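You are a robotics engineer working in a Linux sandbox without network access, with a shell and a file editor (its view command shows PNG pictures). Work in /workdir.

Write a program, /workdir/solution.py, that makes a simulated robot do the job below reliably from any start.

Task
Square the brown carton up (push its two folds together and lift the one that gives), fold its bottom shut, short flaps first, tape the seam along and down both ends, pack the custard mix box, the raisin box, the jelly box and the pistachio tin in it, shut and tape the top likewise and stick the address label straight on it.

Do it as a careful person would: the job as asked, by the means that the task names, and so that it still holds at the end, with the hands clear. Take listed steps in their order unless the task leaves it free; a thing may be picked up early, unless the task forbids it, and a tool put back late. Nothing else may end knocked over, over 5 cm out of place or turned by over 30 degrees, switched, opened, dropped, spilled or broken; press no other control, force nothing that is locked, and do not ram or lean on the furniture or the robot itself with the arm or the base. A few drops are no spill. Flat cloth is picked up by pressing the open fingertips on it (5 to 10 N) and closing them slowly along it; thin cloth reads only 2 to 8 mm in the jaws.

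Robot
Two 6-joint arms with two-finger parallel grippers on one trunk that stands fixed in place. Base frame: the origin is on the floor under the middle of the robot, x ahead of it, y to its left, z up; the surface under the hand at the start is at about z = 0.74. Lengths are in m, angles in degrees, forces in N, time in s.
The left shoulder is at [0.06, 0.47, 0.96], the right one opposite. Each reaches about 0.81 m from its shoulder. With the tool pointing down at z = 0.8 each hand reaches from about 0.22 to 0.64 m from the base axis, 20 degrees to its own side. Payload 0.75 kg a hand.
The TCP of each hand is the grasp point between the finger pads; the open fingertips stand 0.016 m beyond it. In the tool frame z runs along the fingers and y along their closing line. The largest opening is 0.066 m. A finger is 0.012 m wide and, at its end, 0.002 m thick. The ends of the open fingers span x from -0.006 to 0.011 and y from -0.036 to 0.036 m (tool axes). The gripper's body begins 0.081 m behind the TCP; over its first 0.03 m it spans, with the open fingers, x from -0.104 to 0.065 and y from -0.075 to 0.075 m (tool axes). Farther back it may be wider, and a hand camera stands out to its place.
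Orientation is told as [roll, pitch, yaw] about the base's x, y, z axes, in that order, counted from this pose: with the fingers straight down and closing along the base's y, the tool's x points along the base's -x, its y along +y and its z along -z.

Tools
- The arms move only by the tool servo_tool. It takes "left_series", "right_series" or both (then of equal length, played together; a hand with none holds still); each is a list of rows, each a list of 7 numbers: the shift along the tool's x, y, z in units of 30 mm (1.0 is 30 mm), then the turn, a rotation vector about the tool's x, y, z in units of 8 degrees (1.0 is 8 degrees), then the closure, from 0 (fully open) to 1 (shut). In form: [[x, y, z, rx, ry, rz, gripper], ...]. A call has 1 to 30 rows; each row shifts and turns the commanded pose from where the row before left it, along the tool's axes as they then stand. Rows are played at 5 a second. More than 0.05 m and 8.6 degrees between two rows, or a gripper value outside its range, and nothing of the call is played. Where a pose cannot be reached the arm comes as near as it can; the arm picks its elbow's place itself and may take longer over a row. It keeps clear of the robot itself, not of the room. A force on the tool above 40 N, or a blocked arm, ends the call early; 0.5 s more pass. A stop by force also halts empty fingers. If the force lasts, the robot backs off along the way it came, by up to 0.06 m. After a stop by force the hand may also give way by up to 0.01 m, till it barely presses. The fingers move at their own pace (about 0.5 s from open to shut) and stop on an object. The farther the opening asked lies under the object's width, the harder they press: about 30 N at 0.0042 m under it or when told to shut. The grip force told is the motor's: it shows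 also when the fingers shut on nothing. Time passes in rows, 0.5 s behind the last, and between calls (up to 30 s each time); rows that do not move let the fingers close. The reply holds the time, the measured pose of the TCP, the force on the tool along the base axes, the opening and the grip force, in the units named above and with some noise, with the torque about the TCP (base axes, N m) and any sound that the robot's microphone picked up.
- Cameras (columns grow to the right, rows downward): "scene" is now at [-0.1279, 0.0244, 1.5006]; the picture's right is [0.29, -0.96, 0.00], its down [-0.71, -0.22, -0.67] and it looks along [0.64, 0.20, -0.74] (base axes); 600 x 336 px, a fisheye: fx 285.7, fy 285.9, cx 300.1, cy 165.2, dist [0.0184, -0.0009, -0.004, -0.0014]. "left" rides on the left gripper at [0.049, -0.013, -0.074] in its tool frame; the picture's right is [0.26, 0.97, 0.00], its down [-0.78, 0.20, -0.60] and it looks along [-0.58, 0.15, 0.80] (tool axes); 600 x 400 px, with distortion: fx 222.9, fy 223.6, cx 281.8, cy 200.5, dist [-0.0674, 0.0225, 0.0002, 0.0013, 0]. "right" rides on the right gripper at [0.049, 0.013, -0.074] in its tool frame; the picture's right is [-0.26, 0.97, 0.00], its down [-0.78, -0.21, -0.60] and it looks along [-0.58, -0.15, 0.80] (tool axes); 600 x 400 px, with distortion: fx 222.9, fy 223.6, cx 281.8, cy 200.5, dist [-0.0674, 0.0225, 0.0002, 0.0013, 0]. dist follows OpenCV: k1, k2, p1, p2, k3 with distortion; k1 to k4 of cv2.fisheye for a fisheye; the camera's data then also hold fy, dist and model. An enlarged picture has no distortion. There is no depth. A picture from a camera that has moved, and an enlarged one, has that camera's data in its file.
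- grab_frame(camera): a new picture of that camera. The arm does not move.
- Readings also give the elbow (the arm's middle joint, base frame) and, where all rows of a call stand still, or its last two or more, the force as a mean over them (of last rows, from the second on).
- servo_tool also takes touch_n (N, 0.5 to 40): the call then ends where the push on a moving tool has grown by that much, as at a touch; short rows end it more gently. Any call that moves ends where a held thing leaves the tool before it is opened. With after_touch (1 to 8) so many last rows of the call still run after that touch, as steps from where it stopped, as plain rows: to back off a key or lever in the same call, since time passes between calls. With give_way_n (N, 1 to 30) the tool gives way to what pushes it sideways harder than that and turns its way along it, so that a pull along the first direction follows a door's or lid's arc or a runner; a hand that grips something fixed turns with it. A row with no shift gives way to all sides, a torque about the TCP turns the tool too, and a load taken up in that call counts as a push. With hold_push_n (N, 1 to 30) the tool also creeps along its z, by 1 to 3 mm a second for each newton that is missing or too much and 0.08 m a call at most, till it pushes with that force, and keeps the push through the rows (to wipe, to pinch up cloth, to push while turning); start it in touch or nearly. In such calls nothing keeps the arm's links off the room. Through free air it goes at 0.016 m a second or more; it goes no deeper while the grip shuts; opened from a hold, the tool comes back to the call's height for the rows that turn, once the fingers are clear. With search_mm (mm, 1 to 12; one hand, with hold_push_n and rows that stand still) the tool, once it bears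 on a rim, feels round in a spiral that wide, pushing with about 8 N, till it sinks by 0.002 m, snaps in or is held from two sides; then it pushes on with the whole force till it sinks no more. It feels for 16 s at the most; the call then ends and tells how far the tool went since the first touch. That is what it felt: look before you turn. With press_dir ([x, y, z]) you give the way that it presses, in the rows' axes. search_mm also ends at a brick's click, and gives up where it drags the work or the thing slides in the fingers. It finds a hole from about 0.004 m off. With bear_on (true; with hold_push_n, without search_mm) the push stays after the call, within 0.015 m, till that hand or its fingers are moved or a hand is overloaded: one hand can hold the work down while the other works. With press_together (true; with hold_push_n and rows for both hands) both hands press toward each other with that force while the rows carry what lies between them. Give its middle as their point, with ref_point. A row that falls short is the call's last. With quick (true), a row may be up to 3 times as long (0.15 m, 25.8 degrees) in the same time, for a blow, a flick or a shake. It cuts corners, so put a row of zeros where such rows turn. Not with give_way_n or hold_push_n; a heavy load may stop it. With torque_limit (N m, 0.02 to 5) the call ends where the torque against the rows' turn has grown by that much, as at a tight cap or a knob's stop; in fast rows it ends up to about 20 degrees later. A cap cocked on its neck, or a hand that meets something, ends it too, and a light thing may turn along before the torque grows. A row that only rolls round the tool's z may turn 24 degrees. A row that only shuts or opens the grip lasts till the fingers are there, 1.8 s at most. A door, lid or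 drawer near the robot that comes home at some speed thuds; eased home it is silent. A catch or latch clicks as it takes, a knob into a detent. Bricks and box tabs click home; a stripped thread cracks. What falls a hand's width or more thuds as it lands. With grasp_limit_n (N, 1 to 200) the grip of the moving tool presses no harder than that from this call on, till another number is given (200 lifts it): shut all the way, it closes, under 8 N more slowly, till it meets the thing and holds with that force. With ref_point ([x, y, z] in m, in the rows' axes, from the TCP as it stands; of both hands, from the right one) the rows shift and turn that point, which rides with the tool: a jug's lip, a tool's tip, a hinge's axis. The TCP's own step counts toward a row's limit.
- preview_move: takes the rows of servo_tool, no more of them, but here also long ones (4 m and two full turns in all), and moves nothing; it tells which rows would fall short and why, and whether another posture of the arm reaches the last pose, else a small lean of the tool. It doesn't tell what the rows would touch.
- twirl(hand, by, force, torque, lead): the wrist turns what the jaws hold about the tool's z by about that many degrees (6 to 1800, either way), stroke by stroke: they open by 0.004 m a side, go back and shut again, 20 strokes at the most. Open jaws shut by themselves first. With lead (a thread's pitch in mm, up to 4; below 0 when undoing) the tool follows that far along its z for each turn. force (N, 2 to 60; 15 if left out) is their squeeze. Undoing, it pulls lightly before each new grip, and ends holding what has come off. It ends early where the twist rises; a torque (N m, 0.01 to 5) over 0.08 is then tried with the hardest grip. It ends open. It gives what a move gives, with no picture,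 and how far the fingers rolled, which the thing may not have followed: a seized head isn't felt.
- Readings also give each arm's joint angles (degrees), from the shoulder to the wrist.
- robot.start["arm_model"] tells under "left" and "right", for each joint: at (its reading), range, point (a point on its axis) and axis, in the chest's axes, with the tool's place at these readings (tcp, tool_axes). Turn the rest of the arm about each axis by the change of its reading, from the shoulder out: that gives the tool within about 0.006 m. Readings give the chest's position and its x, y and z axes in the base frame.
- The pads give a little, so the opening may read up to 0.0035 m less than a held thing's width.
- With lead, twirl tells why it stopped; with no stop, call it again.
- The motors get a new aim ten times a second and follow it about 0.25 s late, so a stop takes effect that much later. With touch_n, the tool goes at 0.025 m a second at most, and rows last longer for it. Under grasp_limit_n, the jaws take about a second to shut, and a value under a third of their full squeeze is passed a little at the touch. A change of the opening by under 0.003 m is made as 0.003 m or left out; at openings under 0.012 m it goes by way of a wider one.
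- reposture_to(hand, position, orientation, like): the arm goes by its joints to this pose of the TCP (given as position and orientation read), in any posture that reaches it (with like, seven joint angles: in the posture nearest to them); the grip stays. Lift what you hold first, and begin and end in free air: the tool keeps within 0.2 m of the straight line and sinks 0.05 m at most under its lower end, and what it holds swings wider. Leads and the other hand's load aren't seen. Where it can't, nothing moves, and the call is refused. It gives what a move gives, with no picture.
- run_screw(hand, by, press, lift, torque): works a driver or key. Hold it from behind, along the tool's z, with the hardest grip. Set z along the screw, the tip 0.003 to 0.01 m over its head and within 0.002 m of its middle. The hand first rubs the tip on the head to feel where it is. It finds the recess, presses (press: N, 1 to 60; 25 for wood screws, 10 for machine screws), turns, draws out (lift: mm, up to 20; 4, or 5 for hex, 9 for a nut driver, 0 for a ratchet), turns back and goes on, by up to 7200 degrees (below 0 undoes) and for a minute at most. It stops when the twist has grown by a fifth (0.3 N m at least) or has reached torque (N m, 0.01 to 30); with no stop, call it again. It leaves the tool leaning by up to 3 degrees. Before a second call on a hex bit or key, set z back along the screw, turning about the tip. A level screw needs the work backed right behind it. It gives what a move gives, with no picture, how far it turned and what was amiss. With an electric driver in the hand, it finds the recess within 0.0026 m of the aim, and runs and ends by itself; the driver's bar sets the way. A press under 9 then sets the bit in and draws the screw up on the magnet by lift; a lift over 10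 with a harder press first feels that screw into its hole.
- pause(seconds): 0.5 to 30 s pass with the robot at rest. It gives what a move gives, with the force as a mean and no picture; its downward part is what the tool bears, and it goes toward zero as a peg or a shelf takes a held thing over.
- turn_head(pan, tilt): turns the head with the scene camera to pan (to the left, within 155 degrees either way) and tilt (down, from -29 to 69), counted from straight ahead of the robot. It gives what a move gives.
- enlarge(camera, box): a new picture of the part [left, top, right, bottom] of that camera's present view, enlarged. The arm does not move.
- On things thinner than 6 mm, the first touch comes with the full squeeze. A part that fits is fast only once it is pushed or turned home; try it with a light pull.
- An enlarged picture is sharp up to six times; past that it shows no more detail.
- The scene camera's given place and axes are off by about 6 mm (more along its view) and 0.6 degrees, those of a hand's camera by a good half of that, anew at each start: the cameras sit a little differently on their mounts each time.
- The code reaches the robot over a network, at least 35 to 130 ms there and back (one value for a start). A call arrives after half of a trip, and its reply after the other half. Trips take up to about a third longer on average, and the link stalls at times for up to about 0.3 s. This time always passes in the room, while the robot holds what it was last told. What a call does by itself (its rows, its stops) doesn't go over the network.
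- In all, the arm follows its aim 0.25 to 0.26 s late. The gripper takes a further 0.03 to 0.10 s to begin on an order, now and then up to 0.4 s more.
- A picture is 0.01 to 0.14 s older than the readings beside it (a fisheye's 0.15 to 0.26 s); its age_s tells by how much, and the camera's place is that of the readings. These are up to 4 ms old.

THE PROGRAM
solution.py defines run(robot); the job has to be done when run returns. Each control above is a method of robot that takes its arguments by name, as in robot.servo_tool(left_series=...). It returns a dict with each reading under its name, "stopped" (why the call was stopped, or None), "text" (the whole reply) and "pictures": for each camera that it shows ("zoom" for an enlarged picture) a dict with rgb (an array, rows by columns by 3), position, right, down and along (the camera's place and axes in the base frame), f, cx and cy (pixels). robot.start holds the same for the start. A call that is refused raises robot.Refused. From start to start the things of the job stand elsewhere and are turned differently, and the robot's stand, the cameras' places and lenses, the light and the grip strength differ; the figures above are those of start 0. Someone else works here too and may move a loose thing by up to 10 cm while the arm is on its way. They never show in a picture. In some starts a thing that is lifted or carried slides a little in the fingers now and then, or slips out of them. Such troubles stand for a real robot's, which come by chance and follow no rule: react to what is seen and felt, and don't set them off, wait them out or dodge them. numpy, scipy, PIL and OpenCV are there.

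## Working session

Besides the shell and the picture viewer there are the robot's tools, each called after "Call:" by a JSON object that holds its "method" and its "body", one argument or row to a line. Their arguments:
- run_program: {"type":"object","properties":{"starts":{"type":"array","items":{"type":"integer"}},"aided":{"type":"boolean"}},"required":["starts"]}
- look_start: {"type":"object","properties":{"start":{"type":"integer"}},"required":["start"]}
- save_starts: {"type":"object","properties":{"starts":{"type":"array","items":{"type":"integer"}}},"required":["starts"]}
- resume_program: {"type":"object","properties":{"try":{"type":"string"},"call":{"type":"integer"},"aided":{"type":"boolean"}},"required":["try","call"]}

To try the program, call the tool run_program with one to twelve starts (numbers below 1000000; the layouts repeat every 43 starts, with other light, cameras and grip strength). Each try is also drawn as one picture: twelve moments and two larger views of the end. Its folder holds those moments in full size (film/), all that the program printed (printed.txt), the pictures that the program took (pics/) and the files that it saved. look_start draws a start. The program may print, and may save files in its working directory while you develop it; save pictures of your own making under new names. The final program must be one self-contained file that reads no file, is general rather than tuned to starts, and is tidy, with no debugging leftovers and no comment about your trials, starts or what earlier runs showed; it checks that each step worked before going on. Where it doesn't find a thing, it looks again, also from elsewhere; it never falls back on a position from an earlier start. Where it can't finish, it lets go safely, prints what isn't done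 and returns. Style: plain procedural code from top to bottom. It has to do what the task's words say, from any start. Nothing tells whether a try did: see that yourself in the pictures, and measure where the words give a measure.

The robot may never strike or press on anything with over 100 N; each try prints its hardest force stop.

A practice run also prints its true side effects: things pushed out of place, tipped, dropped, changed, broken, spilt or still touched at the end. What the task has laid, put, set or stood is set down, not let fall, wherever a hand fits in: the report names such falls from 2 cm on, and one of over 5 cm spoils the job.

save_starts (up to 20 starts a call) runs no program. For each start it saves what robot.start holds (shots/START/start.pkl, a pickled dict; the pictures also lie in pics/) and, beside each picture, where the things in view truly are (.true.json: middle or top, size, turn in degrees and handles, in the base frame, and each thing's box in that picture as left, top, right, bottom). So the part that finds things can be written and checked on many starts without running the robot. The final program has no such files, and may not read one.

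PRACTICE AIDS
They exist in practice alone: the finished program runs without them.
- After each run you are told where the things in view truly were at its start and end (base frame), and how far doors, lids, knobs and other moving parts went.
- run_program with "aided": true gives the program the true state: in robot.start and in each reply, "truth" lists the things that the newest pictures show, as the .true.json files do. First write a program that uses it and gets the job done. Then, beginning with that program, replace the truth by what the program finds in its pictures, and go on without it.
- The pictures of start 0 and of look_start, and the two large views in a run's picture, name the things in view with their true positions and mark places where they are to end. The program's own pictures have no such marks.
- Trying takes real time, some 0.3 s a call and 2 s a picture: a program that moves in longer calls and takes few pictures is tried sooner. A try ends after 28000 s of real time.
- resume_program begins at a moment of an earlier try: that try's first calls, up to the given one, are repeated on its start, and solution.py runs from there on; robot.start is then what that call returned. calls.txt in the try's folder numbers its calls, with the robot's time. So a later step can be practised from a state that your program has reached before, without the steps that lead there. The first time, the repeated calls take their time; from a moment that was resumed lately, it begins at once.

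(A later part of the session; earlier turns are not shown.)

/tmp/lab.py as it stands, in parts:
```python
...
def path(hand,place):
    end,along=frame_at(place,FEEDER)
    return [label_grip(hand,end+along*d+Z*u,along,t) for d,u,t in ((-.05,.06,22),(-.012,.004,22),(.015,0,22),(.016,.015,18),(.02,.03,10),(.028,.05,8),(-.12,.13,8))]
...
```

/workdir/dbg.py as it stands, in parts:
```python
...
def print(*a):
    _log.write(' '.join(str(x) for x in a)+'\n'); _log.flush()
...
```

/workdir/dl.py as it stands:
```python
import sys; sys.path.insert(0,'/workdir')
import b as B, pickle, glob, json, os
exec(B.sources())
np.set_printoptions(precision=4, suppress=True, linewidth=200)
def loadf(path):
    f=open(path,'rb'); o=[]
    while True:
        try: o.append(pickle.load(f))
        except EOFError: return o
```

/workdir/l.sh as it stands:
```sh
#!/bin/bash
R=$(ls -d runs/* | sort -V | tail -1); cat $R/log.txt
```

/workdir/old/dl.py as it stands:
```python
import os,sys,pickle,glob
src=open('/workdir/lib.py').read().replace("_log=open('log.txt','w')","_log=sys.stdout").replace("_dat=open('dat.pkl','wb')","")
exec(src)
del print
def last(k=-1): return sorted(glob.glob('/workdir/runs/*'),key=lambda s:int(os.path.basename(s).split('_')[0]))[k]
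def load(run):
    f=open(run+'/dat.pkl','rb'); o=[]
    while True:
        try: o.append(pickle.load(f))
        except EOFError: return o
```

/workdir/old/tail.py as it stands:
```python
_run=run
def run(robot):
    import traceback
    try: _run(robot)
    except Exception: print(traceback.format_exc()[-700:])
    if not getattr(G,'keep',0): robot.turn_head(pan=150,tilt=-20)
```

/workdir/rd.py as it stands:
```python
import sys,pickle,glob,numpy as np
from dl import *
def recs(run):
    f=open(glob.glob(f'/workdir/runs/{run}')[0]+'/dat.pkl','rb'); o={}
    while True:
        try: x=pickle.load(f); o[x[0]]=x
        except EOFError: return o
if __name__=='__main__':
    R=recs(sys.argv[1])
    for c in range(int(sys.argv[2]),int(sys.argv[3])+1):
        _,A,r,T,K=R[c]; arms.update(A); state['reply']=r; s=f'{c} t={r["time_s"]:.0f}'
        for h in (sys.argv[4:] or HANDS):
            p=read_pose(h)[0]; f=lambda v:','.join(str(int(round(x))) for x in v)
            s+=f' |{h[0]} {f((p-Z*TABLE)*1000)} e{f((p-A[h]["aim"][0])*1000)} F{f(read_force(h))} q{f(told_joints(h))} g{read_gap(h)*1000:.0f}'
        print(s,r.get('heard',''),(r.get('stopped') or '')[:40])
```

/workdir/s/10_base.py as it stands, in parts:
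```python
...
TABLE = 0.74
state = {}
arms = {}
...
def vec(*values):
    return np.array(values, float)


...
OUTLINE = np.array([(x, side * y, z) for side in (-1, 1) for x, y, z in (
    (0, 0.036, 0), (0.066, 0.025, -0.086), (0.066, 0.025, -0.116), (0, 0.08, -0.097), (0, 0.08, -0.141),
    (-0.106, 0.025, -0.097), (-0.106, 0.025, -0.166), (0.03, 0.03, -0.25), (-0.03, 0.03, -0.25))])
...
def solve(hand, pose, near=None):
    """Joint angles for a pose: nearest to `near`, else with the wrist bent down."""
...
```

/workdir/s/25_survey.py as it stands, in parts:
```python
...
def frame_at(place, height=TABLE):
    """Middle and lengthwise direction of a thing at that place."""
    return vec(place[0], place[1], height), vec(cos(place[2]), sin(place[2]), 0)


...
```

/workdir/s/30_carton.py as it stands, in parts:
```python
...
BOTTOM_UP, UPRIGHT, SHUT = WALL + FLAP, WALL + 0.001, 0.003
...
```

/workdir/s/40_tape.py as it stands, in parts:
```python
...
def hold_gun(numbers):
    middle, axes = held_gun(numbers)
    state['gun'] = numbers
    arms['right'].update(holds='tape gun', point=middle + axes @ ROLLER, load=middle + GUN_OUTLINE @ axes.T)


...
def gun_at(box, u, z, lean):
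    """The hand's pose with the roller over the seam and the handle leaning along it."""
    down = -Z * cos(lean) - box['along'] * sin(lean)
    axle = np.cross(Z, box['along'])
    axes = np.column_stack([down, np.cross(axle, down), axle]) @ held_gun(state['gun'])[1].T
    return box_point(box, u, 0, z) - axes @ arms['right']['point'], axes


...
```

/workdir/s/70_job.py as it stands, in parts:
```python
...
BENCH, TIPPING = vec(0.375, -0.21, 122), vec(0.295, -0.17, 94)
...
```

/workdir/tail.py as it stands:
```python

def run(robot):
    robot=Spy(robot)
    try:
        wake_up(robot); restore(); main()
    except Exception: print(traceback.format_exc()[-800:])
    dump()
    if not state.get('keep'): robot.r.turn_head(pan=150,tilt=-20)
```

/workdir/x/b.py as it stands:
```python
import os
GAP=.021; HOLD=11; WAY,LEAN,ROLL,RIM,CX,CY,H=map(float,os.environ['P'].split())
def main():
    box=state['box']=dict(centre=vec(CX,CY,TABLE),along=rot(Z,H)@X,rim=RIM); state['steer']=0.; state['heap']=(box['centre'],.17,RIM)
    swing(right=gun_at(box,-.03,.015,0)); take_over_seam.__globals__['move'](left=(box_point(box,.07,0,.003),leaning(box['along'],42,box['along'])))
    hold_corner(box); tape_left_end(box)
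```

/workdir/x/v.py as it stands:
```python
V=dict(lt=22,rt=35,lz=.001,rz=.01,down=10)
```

```bash
cd /workdir && grep -n -E "^flat|TROUBLE" runs/080_start15/log.txt | head -4 | cut -c1-120; python3 rd.py 080_start15 76 84 | sed 's/ q[-0-9,]* g[0-9]*//g' | cut -c1-200;  grep -n -E "^flat|TROUBLE" runs/080_start14/log.txt | head -5 | cut -c1-120; python3 rd.py 080_start14 92 101 | sed 's/ q[-0-9,]* g[0-9]*//g' | cut -c1-200; cat runs/081_start14/log.txt | cut -c1-150; grep -h -i "reach" runs/082_start1/calls.txt runs/082_start1/printed.txt | head -3
```

```text
18:flat [  0.3913  -0.2349 113.9227] 0.016501878063404557 goal [ 0.37 -0.24 85.  ] 0.01919218873608053
25:flat [ 0.3703 -0.2376 85.6951] 0.019588136187082328 goal [ 0.37 -0.24 85.  ] 0.01919218873608053
28:TROUBLE [84] square the carton up: a move was stopped in row 3 (left hand): the force on the tool passed its limit at
31:flat [ 0.3872 -0.2773 81.2984] 0.005531156195641929 goal [ 0.37 -0.24 85.  ] 0.01919218873608053
76 t=151 |l 384,-47,2 e-1,-1,0 F-4,6,2 |r 356,-427,8 e0,2,0 F-2,1,3  
77 t=153 |l 384,-55,3 e0,0,1 F-5,10,2 |r 358,-418,9 e2,-1,1 F3,-5,1  
78 t=154 |l 388,-56,3 e4,-1,1 F2,17,0 |r 358,-418,11 e1,-1,3 F0,-19,0  
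79 t=156 |l 389,-56,3 e5,0,1 F-2,19,1 |r 358,-417,31 e1,-2,2 F1,-17,-3  
80 t=157 |l 388,-55,3 e4,1,1 F-2,19,2 |r 359,-414,59 e1,-6,2 F2,-16,-2  
81 t=159 |l 389,-53,2 e5,3,0 F0,15,4 |r 360,-408,81 e2,-11,0 F-2,-17,1  
82 t=161 |l 398,-54,2 e15,15,-3 F-7,22,3 |r 363,-399,114 e4,-17,2 F-3,-15,2  
83 t=162 |l 413,-71,3 e32,28,-5 F-7,26,4 |r 360,-410,128 e2,-15,0 F-2,-13,2  
84 t=163 |l 416,-76,2 e0,0,0 F4,-5,-1 |r 361,-413,132 e0,0,0 F2,-1,0  stopped in row 3 (left hand): the force 
18:flat [  0.4184   0.0038 186.8781] 0.05172957516480847 goal [ 0.39 -0.11 81.  ] 0.019373326838049647
27:flat [  0.3918  -0.1102 130.7813] 0.0411948106311788 goal [ 0.39 -0.11 81.  ] 0.019373326838049647
36:flat [ 0.3888 -0.1089 81.84  ] 0.016268420443455063 goal [ 0.39 -0.11 81.  ] 0.019373326838049647
42:TROUBLE [132] square the carton up: the carton is not to be seen find:639<find_carton:814<open_carton:1617<attempt:16
45:flat [ 0.3888 -0.078  79.4261] 0.027351209222843675 goal [ 0.39 -0.11 81.  ] 0.019373326838049647
92 t=182 |l 416,84,19 e0,3,-1 F0,1,2 |r 364,-294,21 e2,5,1 F-3,-1,2  
93 t=182 |l 416,84,19 e0,3,-1 F0,1,2 |r 364,-294,21 e2,5,1 F-3,-1,2  
94 t=183 |l 418,82,3 e2,1,1 F0,0,1 |r 363,-296,9 e1,3,1 F-2,-1,1  
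95 t=185 |l 415,71,4 e1,-1,2 F-3,6,2 |r 363,-289,7 e-1,-2,-1 F-3,-5,2  
96 t=186 |l 376,31,9 e-39,-42,7 F-3,1,1 |r 351,-263,11 e-12,24,3 F-3,0,-1  
97 t=187 |l 381,32,10 e-33,-39,8 F-2,4,1 |r 352,-262,35 e-11,23,6 F3,0,-5  
98 t=189 |l 388,37,10 e-27,-34,8 F-2,1,0 |r 356,-262,61 e-8,16,4 F0,0,-4  
99 t=191 |l 395,44,9 e-20,-28,7 F-2,1,1 |r 360,-255,85 e-6,13,4 F2,1,-3  
100 t=192 |l 400,41,10 e-13,-16,4 F-4,4,1 |r 361,-248,113 e-6,6,1 F0,0,-3  
101 t=194 |l 398,6,11 e-9,-12,2 F-4,4,0 |r 358,-272,125 e-7,3,-2 F3,2,-3  
[2] low w=2.0 span=384 |l 418,83,1 e2,1,0 F1,0,3 |r 359,-297,9 e-3,2,-1 F0,0,2
[3] 3 w=2.0 span=365 |l 416,74,0 e1,2,-1 F-3,8,4 |r 363,-286,11 e0,1,1 F-4,-5,4
[4] 12 w=2.1 span=364 |l 416,74,0 e1,2,-1 F-2,18,6 |r 364,-286,11 e1,1,1 F-3,-14,0
[5] 12 9 w=11.8 span=363 |l 416,74,0 e1,2,-1 F-2,16,6 |r 364,-283,36 e0,2,3 F2,-12,-4
```

```bash
cd /workdir && echo "V=dict(lt=22,rt=35,lz=.001,rz=.005,down=5)" > x/v.py; ./b.py v,c 082_start3 74
```

```text
resume 082_start3 74
```

Call:
{"method": "resume_program", "body": {
  "try": "082_start3",
  "call": 74,
  "aided": true
}}

```text
start 3: the program ran to its end; ended at 163 s after 12 calls; force stops 0; side effects: kit carton is still touched; kit carton right is still touched; kit carton back is still touched; kit carton left is still touched; picture: runs/083_start3/film.png
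truly, at the start (base frame, m): brown carton middle [0.451, -0.134, 0.742], turned -98.0 degrees; custard mix box middle [0.338, 0.095, 0.771], turned -87.0 degrees; brown carton inside top [0.404, -0.127, 0.818], turned -98.0 degrees; raisin box middle [0.448, 0.09, 0.765], turned -87.0 degrees; jelly box middle [0.448, 0.21, 0.764], turned -3.0 degrees; pistachio tin middle [0.338, 0.22, 0.771], turned -90.0 degrees; address label middle [0.653, 0.081, 0.815], turned -124.0 degrees; goods board middle [0.398, 0.15, 0.745], turned -90.0 degrees; brown carton left bottom flap middle [0.369, -0.092, 0.748], turned to 0.0 degrees (shut 90.0, open 0.0); brown carton front bottom flap middle [0.361, -0.121, 0.742], turned to 0.0 degrees (shut 90.0, open 0.0); brown carton left wall middle [0.455, -0.105, 0.748], turned to 2.0 degrees (shut 90.0, open 0.0); brown carton back bottom flap middle [0.339, -0.269, 0.751], turned to 0.0 degrees (shut 90.0, open 0.0); brown carton back wall middle [0.429, -0.283, 0.751], turned to 178.0 degrees (shut 90.0, open 0.0); brown carton left top flap middle [0.542, -0.117, 0.748], turned to 0.0 degrees (shut 90.0, open 0.0); brown carton front top flap middle [0.541, -0.148, 0.742], turned to 0.0 degrees (shut 90.0, open 0.0); brown carton back top flap middle [0.519, -0.296, 0.751], turned to 0.0 degrees (shut 90.0, open 0.0)
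truly, at the end (base frame, m): brown carton middle [0.37, -0.143, 0.742], turned -88.0 degrees; custard mix box middle [0.338, 0.095, 0.771], turned -87.0 degrees; raisin box middle [0.448, 0.09, 0.765], turned -87.0 degrees; jelly box middle [0.448, 0.21, 0.764], turned -3.0 degrees; address label middle [0.653, 0.081, 0.815], turned -124.0 degrees; brown carton left wall middle [0.369, -0.112, 0.756], turned to 8.0 degrees (shut 90.0, open 0.0); brown carton right wall middle [0.376, -0.323, 0.752], turned to 8.0 degrees (shut 90.0, open 0.0); brown carton back wall middle [0.375, -0.291, 0.766], turned to 172.0 degrees (shut 90.0, open 0.0); brown carton left top flap middle [0.456, -0.109, 0.756], turned to -0.0 degrees (shut 90.0, open 0.0); brown carton left bottom flap middle [0.282, -0.115, 0.756], turned to 0.0 degrees (shut 90.0, open 0.0); brown carton right bottom flap middle [0.289, -0.325, 0.752], turned to -0.0 degrees (shut 90.0, open 0.0); brown carton back top flap middle [0.466, -0.288, 0.766], turned to 0.0 degrees (shut 90.0, open 0.0); brown carton front bottom flap middle [0.279, -0.146, 0.742], turned to 0.2 degrees (shut 90.0, open 0.0); brown carton back bottom flap middle [0.284, -0.295, 0.766], turned to 0.0 degrees (shut 90.0, open 0.0); goods board middle [0.398, 0.15, 0.745], turned -90.0 degrees; label feeder middle [0.674, 0.067, 0.777], turned -124.0 degrees
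truly, parts that move: brown carton left bottom flap turns from 90 (shut) to 0 (open) degrees: 0 at the start, 0 to 0 on the way, 0 at the end; brown carton front bottom flap turns from 90 (shut) to 0 (open) degrees: 0 at the start, 0 to 0.2 on the way, 0.2 at the end; brown carton left wall turns from 90 (shut) to 0 (open) degrees: 2 at the start, 2 to 8 on the way, 8 at the end; brown carton back bottom flap turns from 90 (shut) to 0 (open) degrees: 0 at the start, 0 to 0 on the way, 0 at the end; brown carton back wall turns from 90 (shut) to 0 (open) degrees: 178 at the start, 172 to 178 on the way, 172 at the end; brown carton left top flap turns from 90 (shut) to 0 (open) degrees: 0 at the start, 0 to 0 on the way, -0 at the end; brown carton front top flap turns from 90 (shut) to 0 (open) degrees: 0 at the start, 0 to 0.1 on the way, 0.1 at the end; brown carton back top flap turns from 90 (shut) to 0 (open) degrees: 0 at the start, 0 to 0 on the way, 0 at the end
```

```bash
cd /workdir && ./l.sh | cut -c1-130; echo "V=dict(lt=38,rt=35,lz=.002,rz=.005,down=5)" > x/v.py; ./b.py v,c 082_start3 74
```

```text
[3] low w=2.0 z=0.744 span=382 |l 365,-30,4 e0,-2,3 F-1,2,1 |r 383,-412,6 e1,0,1 F-4,1,3
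[4] 3 0 w=2.0 z=0.744 span=363 |l 366,-34,3 e1,4,2 F-9,18,14 |r 383,-397,6 e1,4,1 F2,-2,-2
[5] 7 0 w=2.0 z=0.744 span=362 |l 367,-36,3 e2,3,2 F-4,15,10 |r 383,-398,7 e2,2,2 F4,-8,0
[6] 7 6 w=2.0 z=0.744 span=362 |l 367,-36,3 e2,2,2 F-4,14,11 |r 382,-398,22 e1,1,1 F3,-7,-4
[7] 9 6 w=2.2 z=0.744 span=362 |l 368,-37,3 e3,1,2 F-2,13,10 |r 382,-398,23 e1,1,2 F4,-13,-1
[8] 11 6 w=6.3 z=0.744 span=362 |l 368,-37,3 e3,1,2 F-2,17,10 |r 381,-398,24 e0,1,3 F3,-12,-1
resume 082_start3 74
```

Call:
{"method": "resume_program", "body": {
  "try": "082_start3",
  "call": 74,
  "aided": true
}}

```text
start 3: the program ran to its end; ended at 156 s after 4 calls; force stops 1, the hardest at 40 N; side effects: none; picture: runs/084_start3/film.png
truly, at the start (base frame, m): brown carton middle [0.451, -0.134, 0.742], turned -98.0 degrees; custard mix box middle [0.338, 0.095, 0.771], turned -87.0 degrees; brown carton inside top [0.404, -0.127, 0.818], turned -98.0 degrees; raisin box middle [0.448, 0.09, 0.765], turned -87.0 degrees; jelly box middle [0.448, 0.21, 0.764], turned -3.0 degrees; pistachio tin middle [0.338, 0.22, 0.771], turned -90.0 degrees; address label middle [0.653, 0.081, 0.815], turned -124.0 degrees; goods board middle [0.398, 0.15, 0.745], turned -90.0 degrees; brown carton left bottom flap middle [0.369, -0.092, 0.748], turned to 0.0 degrees (shut 90.0, open 0.0); brown carton front bottom flap middle [0.361, -0.121, 0.742], turned to 0.0 degrees (shut 90.0, open 0.0); brown carton left wall middle [0.455, -0.105, 0.748], turned to 2.0 degrees (shut 90.0, open 0.0); brown carton back bottom flap middle [0.339, -0.269, 0.751], turned to 0.0 degrees (shut 90.0, open 0.0); brown carton back wall middle [0.429, -0.283, 0.751], turned to 178.0 degrees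 (shut 90.0, open 0.0); brown carton left top flap middle [0.542, -0.117, 0.748], turned to 0.0 degrees (shut 90.0, open 0.0); brown carton front top flap middle [0.541, -0.148, 0.742], turned to 0.0 degrees (shut 90.0, open 0.0); brown carton back top flap middle [0.519, -0.296, 0.751], turned to 0.0 degrees (shut 90.0, open 0.0)
truly, at the end (base frame, m): brown carton middle [0.37, -0.144, 0.742], turned -87.0 degrees; custard mix box middle [0.341, 0.089, 0.771], turned -86.0 degrees; raisin box middle [0.451, 0.086, 0.765], turned -86.0 degrees; jelly box middle [0.449, 0.206, 0.764], turned -2.0 degrees; address label middle [0.653, 0.081, 0.815], turned -124.0 degrees; brown carton left wall middle [0.368, -0.114, 0.748], turned to 2.0 degrees (shut 90.0, open 0.0); brown carton right wall middle [0.378, -0.324, 0.744], turned to 2.0 degrees (shut 90.0, open 0.0); brown carton left top flap middle [0.456, -0.11, 0.748], turned to -0.0 degrees (shut 90.0, open 0.0); brown carton back wall middle [0.376, -0.294, 0.751], turned to 178.0 degrees (shut 90.0, open 0.0); brown carton right bottom flap middle [0.29, -0.328, 0.744], turned to -0.0 degrees (shut 90.0, open 0.0); brown carton left bottom flap middle [0.281, -0.118, 0.748], turned to 0.0 degrees (shut 90.0, open 0.0); brown carton back top flap middle [0.467, -0.29, 0.751], turned to 0.0 degrees (shut 90.0, open 0.0); brown carton back bottom flap middle [0.285, -0.298, 0.751], turned to 0.0 degrees (shut 90.0, open 0.0); brown carton front bottom flap middle [0.278, -0.148, 0.742], turned to 0.2 degrees (shut 90.0, open 0.0); goods board middle [0.4, 0.146, 0.745], turned -89.0 degrees; label feeder middle [0.674, 0.067, 0.777], turned -124.0 degrees
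truly, parts that move: brown carton left bottom flap turns from 90 (shut) to 0 (open) degrees: 0 at the start, 0 to 0 on the way, 0 at the end; brown carton front bottom flap turns from 90 (shut) to 0 (open) degrees: 0 at the start, 0 to 0.2 on the way, 0.2 at the end; brown carton left wall turns from 90 (shut) to 0 (open) degrees: 2 at the start, 2 to 2 on the way, 2 at the end; brown carton back bottom flap turns from 90 (shut) to 0 (open) degrees: 0 at the start, 0 to 0 on the way, 0 at the end; brown carton back wall turns from 90 (shut) to 0 (open) degrees: 178 at the start, 178 to 178 on the way, 178 at the end; brown carton left top flap turns from 90 (shut) to 0 (open) degrees: 0 at the start, 0 to 0 on the way, -0 at the end; brown carton front top flap turns from 90 (shut) to 0 (open) degrees: 0 at the start, 0 to 0 on the way, 0 at the end; brown carton back top flap turns from 90 (shut) to 0 (open) degrees: 0 at the start, 0 to 0 on the way, 0 at the end
```

```bash
cd /workdir && ./l.sh | cut -c1-130
```

```text
STOP 3 stopped in row 4 (left hand): the force on the tool passed its limit at 40 N (the readings are from after the 
 run
    wake_up(robot); restore(); main()
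                               ~~~~^^
  File "solution.py", line 1828, in main
    move(left_at(left_fold+off+along*0.012+Z*V['lz']), right_at(right_fold-along*0.012+Z*V['rz']), speed=0.008, free=False); rep('
    ~~~~^^^^^^^^^^^^^^^^^^^^^^^^^^^^^^^^^^^^^^^^^^^^^^^^^^^^^^^^^^^^^^^^^^^^^^^^^^^^^^^^^^^^^^^^^^^^^^^^^^^^^^^^^^^^^^^^^^^
  File "solution.py", line 262, in move
    return play({hand: path[1:] + path[-1:] * wait for hand, path in paths.items()}, **options)
  File "solution.py", line 236, in play
    raise RuntimeError(f"a move was {reply['stopped']}")
RuntimeError: a move was stopped in row 4 (left hand): the force on the tool passed its limit at 40 N (the readings are from after
```

```bash
cd /workdir && for s in 6 14; do grep -B14 -m1 "TROUBLE.*right end" runs/082_start$s/log.txt | cut -c1-135; done; sed -n '/hang/,/TROUBLE/p' runs/082_start8/log.txt | head -34 | cut -c1-135
```

```text
[149] gun 0.022 14.0 |l 339,-149,188 e-4,0,4 F-3,5,23 |r 413,-547,7 e-2,2,-3 F1,0,2
[152] gun 0.0219 23.1 |r 411,-554,166 e-4,-5,1 F-1,0,-6
[157] seen 13 scene 29,44019 [-0.7  0.   0.  -0. ] 0.54 89
[157] seen 14 right 29,44019 [-0.7  0.   0.  -0. ] 0.54 89
[157] hang true=-210,-21,26 dR=-2,-1,0 c=383,-209
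[161] -0.122 -0.046  -122,-1,-46 L339,-149,929 true=-120,-6,-49 dR=-1,-1,1 c=383,-209
[162] -0.122 -0.046 rip -119,0,-44 L339,-149,929 true=-121,-1,-53 dR=1,0,2 c=383,-209
[163] -0.122 -0.025  -114,-3,-23 L339,-149,929 true=-121,-3,-37 dR=2,0,5 c=383,-209
[164] -0.122 -0.046  -109,0,-40 L339,-149,929 true=-121,-7,-58 dR=-2,-1,7 c=383,-209
[165] -0.122 -0.025  -108,-2,-21 L339,-149,929 true=-123,-10,-42 dR=-3,-1,8 c=383,-209
[166] -0.122 -0.046  -104,1,-37 L339,-149,929 true=-123,-14,-60 dR=-6,-3,9 c=383,-209
[167] -0.122 -0.025  -102,-3,-20 L339,-149,929 true=-124,-23,-43 dR=-8,-4,9 c=383,-209
[168] -0.122 -0.046  -98,1,-34 L339,-149,929 true=-124,-25,-61 dR=-9,-6,10 c=383,-209
[169] -0.122 -0.025  -94,-2,-17 L339,-149,929 true=-125,-34,-45 dR=-12,-8,11 c=383,-209
TROUBLE [169] shut and tape the bottom: the tape does not stick to the right end tape_right_end:1358<shut_and_tape:1666<attempt:1722
[180] gun 0.022 12.7 |l 345,-148,184 e-3,1,0 F-2,2,21 |r 379,-504,10 e-2,1,0 F1,0,4
[183] gun 0.022 21.1 |r 376,-513,164 e-5,-7,-1 F1,0,-7
[188] seen 15 scene 480,46368 [-0.3  0.   0.   0. ] 0.57 100
[188] seen 16 right 480,46368 [-0.3  0.   0.   0. ] 0.57 100
[188] hang true=-207,3,23 dR=2,1,0 c=381,-215
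[191] -0.122 -0.046  -120,-1,-45 L345,-148,924 true=-122,-4,-50 dR=0,0,1 c=381,-215
[192] -0.122 -0.046 rip -117,-1,-44 L345,-148,924 true=-121,-6,-52 dR=-1,-1,2 c=381,-215
[193] -0.122 -0.025  -113,-2,-23 L344,-148,924 true=-121,-5,-35 dR=-1,0,3 c=381,-215
[194] -0.122 -0.046 rip -108,0,-39 L344,-148,924 true=-121,-2,-57 dR=0,0,6 c=381,-215
[195] -0.122 -0.025  -107,-1,-20 L344,-148,924 true=-122,-3,-40 dR=0,0,6 c=381,-215
[196] -0.122 -0.046  -107,1,-39 L344,-148,924 true=-122,0,-59 dR=1,0,7 c=381,-215
[197] -0.122 -0.025  -105,-2,-19 L344,-149,924 true=-122,-6,-41 dR=-2,0,7 c=381,-215
[198] -0.122 -0.046  -101,1,-36 L344,-149,924 true=-123,-12,-62 dR=-7,-2,9 c=381,-215
[199] -0.122 -0.025  -95,-1,-17 L344,-148,924 true=-126,-23,-48 dR=-13,-5,11 c=381,-215
TROUBLE [199] shut and tape the bottom: the tape does not stick to the right end tape_right_end:1358<shut_and_tape:1666<attempt:1722
[170] hang true=-210,-1,32 dR=-1,0,0 c=382,-213
[173] -0.122 -0.046  -122,0,-46 L343,-151,930 true=-121,-1,-51 dR=0,0,1 c=382,-213
[174] -0.122 -0.046 rip -121,0,-46 L343,-151,930 true=-121,-3,-52 dR=-1,0,2 c=382,-213
[175] -0.122 -0.025 rip -118,-3,-26 L343,-151,930 true=-121,-8,-34 dR=-2,-1,3 c=382,-213
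[176] -0.122 0  -118,-1,-1 L343,-151,930 true=-121,-2,-9 dR=0,0,3 c=382,-213
[177] -0.118 0.016  -101,4,21 L343,-151,930 true=-102,2,15 dR=0,0,2 c=382,-213
[178] -0.1 0.026  -97,-1,28 L343,-151,930 true=-100,-4,22 dR=-2,0,2 c=382,-213
[179] -0.094 0.024  -91,0,27 L343,-151,930 true=-92,-5,22 dR=-2,0,1 c=382,-213
[180] -0.094 0.015 snap, rip -90,-3,16 L343,-151,930 true=-88,-7,14 dR=-1,0,0 c=382,-213
[181] -0.062 0.015 rip -63,-3,16 L343,-151,930 true=-57,-5,14 dR=1,0,-1 c=382,-213
[182] -0.03 0.015 rip -31,-2,16 L343,-151,930 true=-26,-3,14 dR=2,0,-1 c=382,-213
[187] 0.01 0.015 rip, rip 4,4,17 L396,-132,933 true=1,-7,15 dR=-2,-2,1 c=382,-213
[188] 0.045 0.015 rip 46,1,12 L396,-132,933 true=34,-7,15 dR=0,-1,4 c=382,-213
[189] 0.08 0.015 rip, rip, rip 86,1,7 L396,-132,933 true=73,-6,14 dR=1,-1,5 c=382,-213
[190] 0.106 0.012 rip 114,3,5 L396,-133,933 true=101,-7,14 dR=-1,-1,5 c=382,-213
[191] 0.124 -0.004  132,2,-9 L396,-133,933 true=135,-10,-13 dR=-1,-2,-1 c=382,-213
[192] 0.126 -0.012  131,3,-12 L396,-133,933 true=131,-7,-14 dR=-1,-1,0 c=382,-213
[193] 0.122 -0.012 rip 111,1,-10 L396,-133,933 true=119,-5,-21 dR=-1,0,-5 c=382,-213
[194] 0.122 -0.04 rip 108,1,-33 L396,-133,933 true=120,-6,-47 dR=-1,0,-6 c=382,-213
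[195] 0.122 -0.043  107,0,-39 L396,-133,933 true=118,-7,-51 dR=-2,0,-6 c=382,-213
[196] 0.122 -0.046  106,0,-41 L396,-133,933 true=119,-7,-52 dR=-2,0,-6 c=382,-213
[197] 0.122 -0.049 snap 107,0,-42 L396,-133,933 true=122,-7,-53 dR=-1,0,-6 c=382,-213
[198] 0.145 -0.045  149,-1,-41 L396,-133,933 true=163,-9,-51 dR=-1,0,-5 c=382,-213
[212] seen 16 scene 379,-214 [122.7  -0.6] 0.73 151
  tape 0.4 [1.1 1.1 1.1 1.2 1.2 1.3 1.3 1.2 1.  1.2 1.1 1.1 1.1 1.1]
  tape 0.51 [0.9 0.9 0.9 1.  0.9]
  tape 0.45 [0.4 0.4 0.5 1.  1.1]
TROUBLE [217] shut and tape the bottom: the tape leaves part of the seam bare shut_and_tape:1674<attempt:1722
[253] hang true=-214,3,34 dR=-2,-1,0 c=382,-214
[257] -0.122 -0.046 rip -121,-1,-46 L343,-155,930 true=-122,-6,-50 dR=-2,-1,1 c=382,-214
[258] -0.122 -0.046  -119,0,-46 L343,-155,930 true=-122,-5,-52 dR=-2,-1,2 c=382,-214
[259] -0.122 -0.025 rip -117,-2,-26 L343,-155,930 true=-122,-5,-35 dR=0,-1,3 c=382,-214
[260] -0.122 0 rip -116,-1,0 L343,-155,930 true=-122,-1,-11 dR=1,0,4 c=382,-214
[261] -0.118 0.016 rip -94,4,22 L343,-155,930 true=-97,1,16 dR=-1,0,2 c=382,-214
```

```bash
cd /workdir && grep -A28 "^\[261\]" runs/082_start8/log.txt | cut -c1-125 | sed 's/L[0-9,-]* //'; python3 rd.py 082_start8 308 320 right | cut -c1-150; P=runs/082_start8/pics; ls $P | grep -E "zoom.png" | tail -8 | tr '\n' ' '
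```

```text
[261] -0.118 0.016 rip -94,4,22 true=-97,1,16 dR=-1,0,2 c=382,-214
[262] -0.1 0.026  -87,0,27 true=-91,0,21 dR=2,0,2 c=382,-214
[263] -0.094 0.024  -81,-1,23 true=-85,-2,18 dR=1,0,2 c=382,-214
[264] -0.094 0.015 rip -80,-4,14 true=-74,-10,14 dR=-2,-1,-2 c=382,-214
[265] -0.062 0.015 rip -53,-4,13 true=-43,-9,14 dR=-1,0,-3 c=382,-214
[266] -0.03 0.015 rip -21,-4,14 true=-12,-15,15 dR=-7,-1,-3 c=382,-214
[271] 0.01 0.015 rip 15,0,13 true=3,-7,15 dR=0,-1,4 c=383,-214
[272] 0.045 0.015 rip 38,-3,4 true=17,-12,16 dR=-3,-2,7 c=381,-216
[273] 0.08 0.015  83,-8,-9 true=57,-31,18 dR=-11,-5,11 c=381,-216
[274] 0.08 0.022  83,0,4 true=69,-28,17 dR=-5,-7,5 c=381,-215
[275] 0.045 0.022  56,2,14 true=54,-30,16 dR=-2,-8,0 c=381,-215
[276] 0.045 0.015 snap 70,-14,-18 true=89,-107,12 dR=-1,-30,0 c=382,-215
[277] 0.08 0.015  109,-15,-38 true=133,-114,-12 dR=0,-30,0 c=386,-212
[278] 0.08 0.022  92,-2,-7 true=113,-102,17 dR=-1,-30,0 c=386,-212
[279] 0.045 0.022  59,0,5 true=75,-99,31 dR=-1,-30,0 c=386,-212
[280] 0.045 0.015  74,-18,-25 true=92,-113,4 dR=0,-29,0 c=386,-212
[281] 0.08 0.015  114,-19,-46 true=138,-115,-20 dR=0,-29,0 c=387,-211
[282] 0.08 0.022  92,-4,-10 true=112,-104,13 dR=-1,-29,0 c=388,-211
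[283] 0.045 0.022  58,0,5 true=74,-100,31 dR=0,-29,0 c=388,-211
[284] 0.045 0.015  78,-22,-31 true=97,-118,-1 dR=-1,-29,0 c=388,-211
TROUBLE [284] shut and tape the bottom: the tape does not stick to the seam lay_along:1322<tape_left_end:1367<shut_and_tape:1
[299] seen 22 scene 381,-214 [122.5  -0.6] 0.77 160
[299] stands l=90 r=90 f=90 b=90 w=90.1 c=384,-213,916 -58 |l 336,493,283 e6,-7,23 F4,0,2 |r 301,-638,261 e1,2,1 F3,-2,1
[307] seen 23 scene 382,-217 [122.4  -0.7] 0.78 139
[310] seen 24 right 560,-474 [10.6] 0.88 91
  lies [-0.1 -0.5] 0.75 67
[314] gun 0.022 13.3 |l 345,-154,190 e2,1,6 F-2,3,24 |r 521,-498,9 e-2,1,-1 F-2,0,3
STOP 316 stopped in row 9 (right hand): the held thing left the tool; the commanded pose is now the measured one
TROUBLE [316] shut and tape the bottom: a move was stopped in row 9 (right hand): the held thing left the tool; the commanded
308 t=623 |r 519,-499,121 e219,141,-139 F-4,0,0 q-4,24,93,3,58,169 g66  
309 t=624 |r 520,-499,120 e-1,0,0 F-4,0,1 q-4,24,93,3,58,169 g66  
310 t=624 |r 520,-499,120 e-1,0,0 F-4,0,1 q-4,24,93,3,58,169 g66  
311 t=626 |r 523,-500,61 e0,-1,1 F0,0,2 q-4,30,95,2,50,169 g66  
312 t=626 |r 523,-500,61 e0,-1,1 F0,0,2 q-4,30,95,2,50,169 g66  
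313 t=629 |r 522,-497,11 e-1,1,1 F1,0,3 q-4,36,96,4,42,168 g66  
314 t=632 |r 521,-498,9 e-2,1,-1 F-2,0,3 q-4,36,96,3,42,168 g22  
315 t=633 |r 519,-498,23 e-4,0,-7 F3,-1,-7 q-4,34,96,3,45,169 g22  
316 t=636 |r 526,-498,154 e0,0,0 F4,0,1 q-4,22,89,3,63,169 g0  stopped in row 9 (right hand): the held 
317 t=640 |r 523,-502,354 e-3,-4,4 F-7,0,-4 q-4,19,55,2,99,170 g0  
318 t=642 |r 379,-471,303 e-1,-1,3 F4,-1,2 q-1,-12,103,3,82,169 g0  
319 t=645 |r 596,-484,179 e-2,1,-3 F-7,1,-2 q-2,36,61,2,78,171 g0  
320 t=650 |r 543,-497,53 e0,0,0 F-1,0,2 q-4,32,94,4,45,168 g0  stopped in row 23 (right hand): the forc
196_zoom.png 243_zoom.png 245_zoom.png 259_zoom.png 267_zoom.png 284_zoom.png 334_zoom.png 342_zoom.png 
```

```bash
cd /workdir && for s in 1 7 15; do echo "# $s"; grep -E 'true=' runs/082_start$s/log.txt | grep -v hang | sed -E 's/^\[[0-9]+\] //; s/ -?[0-9]+,-?[0-9]+,-?[0-9]+ L.*dR=-?[0-9]+,-?[0-9]+,(-?[0-9]+).*/ d\1/; s/rip,? ?/r/g' | awk '{$2=""; printf "%s|", $0} END {print ""}'; grep -E '  tape|\] gun' runs/082_start$s/log.txt | cut -c1-80; done
```

```text
# 1
-0.122  rd1|-0.122  d1|-0.122  rd2|-0.122  rd2|-0.118  rd1|-0.1  d1|-0.094  d0|-0.094  rd-1|-0.062  rd-1|-0.03  rd-2|0.01  rrd1|0.045  rrd2|0.08  rrd6|0.106  rd-2|0.124  d-2|0.126  d-2|0.122  rd-3|0.122  rd-4|0.122  d-4|0.122  d-4|0.122  snap d-4|0.145  d-4|-0.122  d0|-0.122  rd1|-0.122  rd2|-0.122  rd2|-0.118  rd1|-0.1  d1|-0.094  d1|-0.094  rd-1|-0.062  rd-1|-0.03  rd-1|0.01  rrd0|0.045  rrd2|0.08  rrd5|0.106  rd-2|0.124  d-2|0.126  d-2|0.122  rd-3|0.122  rd-4|0.122  d-4|0.122  snap d-4|0.145  d-3|
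[146] gun 0.022 12.7 |l 338,-151,190 e-2,-1,6 F-3,3,25 |r 488,-534,10 e-1,1,0 F0
[149] gun 0.0218 32.4 |r 486,-537,162 e-2,-2,-3 F3,0,-6
  tape 0.41 [1.2 1.2 1.2 1.2 1.2 1.1 1.1 1.2 1.2 1.2 1.1 1.1 1.1 1.1]
  tape 0.47 [0.6 0.6 0.6 0.6 0.6]
  tape 0.47 [1.1 1.1 1.1 1.1 1.1]
[454] gun 0.022 12.7 |l 343,-150,116 e-1,0,6 F-3,8,28 |r 491,-531,8 e-2,2,-2 F-1
[457] gun 0.0218 32.7 |r 490,-535,163 e-3,-3,-2 F2,0,-6
  tape 0.41 [1.1 1.1 1.1 1.1 1.1 1.1 1.1 1.1 1.1 1.1 1.1 1.1 1.1 1.1]
  tape 0.47 [0.6 0.7 0.6 0.6 0.7]
  tape 0.49 [0.9 0.9 0.9 0.9 0.9]
# 7
-0.122  d1|-0.122  rd2|-0.122  rd3|-0.122  rd3|-0.118  rd2|-0.1  d3|-0.094  d1|-0.094  rd0|-0.062  rd-1|-0.03  rd0|0.01  rrd2|0.045  rd5|0.08  rrd7|0.106  rd7|0.124  d0|0.126  d0|0.122  rd-2|0.122  rd-2|0.122  d-2|0.122  d-3|0.122  snap d-3|0.145  d-3|
[196] gun 0.022 12.2 |l 339,-151,190 e-3,0,6 F-3,5,24 |r 394,-573,8 e-3,2,-2 F-2
[199] gun 0.0217 33.0 |r 394,-576,165 e-3,-1,0 F0,0,-7
  tape 0.45 [1.3 1.3 1.3 1.2 1.2 1.2 1.3 1.2 1.2 1.2 1.3 1.2 1.3 1.3]
  tape 0.5 [0.7 0.7 0.7 0.7 0.7]
  tape 0.48 [1. 1. 1. 1. 1.]
# 15
-0.122  d1|-0.122  d2|-0.122  rd2|-0.122  rd2|-0.118  rd2|-0.1  d2|-0.094  d2|-0.094  rd0|-0.062  rd0|-0.03  rd0|0.01  rd3|0.045  rd7|0.08  rrd8|0.106  rd7|0.124  d-1|0.126  d-1|0.122  rd-2|0.122  rd-3|0.122  d-3|0.122  d-3|0.122  snap d-3|0.145  d-3|-0.122  rd1|-0.122  d1|-0.122  rd2|-0.122  rd2|-0.118  rd2|-0.1  d2|-0.094  d2|-0.094  rd0|-0.062  rrd0|-0.03  rd0|0.01  rd2|0.045  rd7|0.08  rrd7|0.106  rrd7|0.124  d-1|0.126  d-1|0.122  rd-1|0.122  rsnap, rd-4|0.145  d-4|
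[199] gun 0.0221 13.6 |l 342,-151,191 e-4,-2,7 F0,0,23 |r 364,-645,10 e0,1,0 F1,
[202] gun 0.0218 33.0 |r 362,-648,164 e-2,-2,-1 F0,0,-7
  tape 0.4 [1.2 1.1 1.2 1.1 1.2 1.2 1.2 1.2 1.2 1.2 1.2 1.2 1.2 1.2]
  tape 0.48 [0.7 0.7 0.7 0.7 0.7]
  tape 0.46 [1.  1.  1.  1.  1.1]
[510] gun 0.0223 12.3 |l 342,-150,117 e-2,-1,7 F-5,10,28 |r 367,-644,8 e0,2,-2 F
[513] gun 0.0218 33.1 |r 366,-648,162 e-2,-2,-3 F0,-1,-7
  tape 0.4 [1.1 1.1 1.1 1.1 1.1 1.1 1.1 1.1 1.1 1.2 1.1 1.1 1.2 1.1]
  tape 0.46 [0.6 0.7 0.6 0.7 0.7]
  tape 0.48 [0.9 0.9 0.9 0.9 0.9]
```

```bash
cd /workdir && cat > /tmp/g.py <<'E'
import sys; sys.path.insert(0,'/workdir')
from rd import *
for s,a,b in (('082_start6',158,169),('082_start8',171,190),('082_start8',264,277),('082_start14',190,199)):
    R=recs(s); print(s,' '.join(f"{c}:{R[c][2]['right_finger_gap']*1000:.1f}/{R[c][2]['right_finger_force']:.0f}" for c in range(a,b+1)))
E
python3 /tmp/g.py; cat > /tmp/j.py <<'E'
import sys; sys.path.insert(0,'/workdir')
from dl import *
state['gun']=vec(0,46,0,0,0,0); arms['right']={}; hold_gun(state['gun'])
for rim in (BOTTOM_UP,UPRIGHT):
    c,a=frame_at(BENCH); box=dict(centre=c,along=a,rim=rim)
    for u,z,l in ((-.122,-.046,-35),(-.122,-.046,-50),(-.122,-.046,-55),(-.14,-.046,-55),(-.122,0,-50),(.01,.015,10),(.045,.015,15),(.08,.015,22),(.08,.015,43)):
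        P=gun_at(box,u,z,l); q=solve('right',P)
        print(rim,u,z,l,np.round(q),'hand z',round((P[0]+OUTLINE@P[1].T)[:,2].min()-TABLE,3),'x',round((P[0]+OUTLINE@P[1].T)[:,0].min(),3))
E
python3 /tmp/j.py
```

```text
082_start6 158:21.9/22 159:21.9/23 160:21.9/23 161:21.9/23 162:22.0/23 163:22.4/23 164:23.4/23 165:23.4/23 166:23.8/22 167:23.9/23 168:24.7/24 169:25.1/23
082_start8 171:21.8/26 172:21.8/27 173:21.8/27 174:21.8/27 175:22.1/26 176:22.1/27 177:22.0/27 178:22.0/27 179:22.0/27 180:21.8/26 181:21.8/27 182:21.8/27 183:21.8/27 184:21.8/28 185:21.8/27 186:21.8/27 187:21.8/27 188:22.3/27 189:22.7/27 190:22.7/27
082_start8 264:22.0/27 265:22.1/27 266:22.1/27 267:22.1/27 268:22.1/27 269:22.1/27 270:22.1/27 271:22.3/27 272:23.7/28 273:25.8/27 274:23.4/27 275:21.8/27 276:21.8/27 277:21.8/27
082_start14 190:22.0/21 191:22.0/20 192:22.0/21 193:22.3/21 194:22.9/21 195:23.2/21 196:23.2/22 197:23.6/21 198:24.8/21 199:25.4/21
0.181 -0.122 -0.046 -35 [-14.  13.  96.  54.  71. -52.] hand z 0.244 x 0.409
0.181 -0.122 -0.046 -50 [-19.  26.  90.  62.  81. -53.] hand z 0.198 x 0.445
0.181 -0.122 -0.046 -55 [-20.  31.  88.  64.  83. -52.] hand z 0.182 x 0.451
0.181 -0.14 -0.046 -55 [-22.  33.  83.  63.  85. -51.] hand z 0.182 x 0.461
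0.181 -0.122 0 -50 [-19.  23.  86.  61.  84. -46.] hand z 0.244 x 0.445
0.181 0.01 0.015 10 [ 50. -11.  98. -22.  58.  20.] hand z 0.374 x 0.199
0.181 0.045 0.015 15 [ 61.  -7.  94. -32.  64.  30.] hand z 0.371 x 0.165
0.181 0.08 0.015 22 [ 71.   2.  86. -41.  73.  37.] hand z 0.363 x 0.124
0.181 0.08 0.015 43 [ 82.  18.  75. -56.  88.  37.] hand z 0.327 x 0.066
0.107 -0.122 -0.046 -35 [-14.  19. 103.  59.  64. -63.] hand z 0.17 x 0.409
0.107 -0.122 -0.046 -50 [-19.  33.  93.  64.  76. -63.] hand z 0.124 x 0.445
0.107 -0.122 -0.046 -55 [-20.  38.  90.  65.  79. -62.] hand z 0.108 x 0.451
0.107 -0.14 -0.046 -55 [-22.  41.  86.  64.  81. -60.] hand z 0.108 x 0.461
0.107 -0.122 0 -50 [-19.  29.  91.  62.  79. -57.] hand z 0.17 x 0.445
0.107 0.01 0.015 10 [ 50. -10. 111. -27.  45.  27.] hand z 0.3 x 0.199
0.107 0.045 0.015 15 [ 61.  -6. 107. -37.  53.  39.] hand z 0.297 x 0.165
0.107 0.08 0.015 22 [ 71.   3.  99. -45.  63.  47.] hand z 0.289 x 0.124
0.107 0.08 0.015 43 [ 82.  20.  86. -57.  81.  48.] hand z 0.253 x 0.066
```

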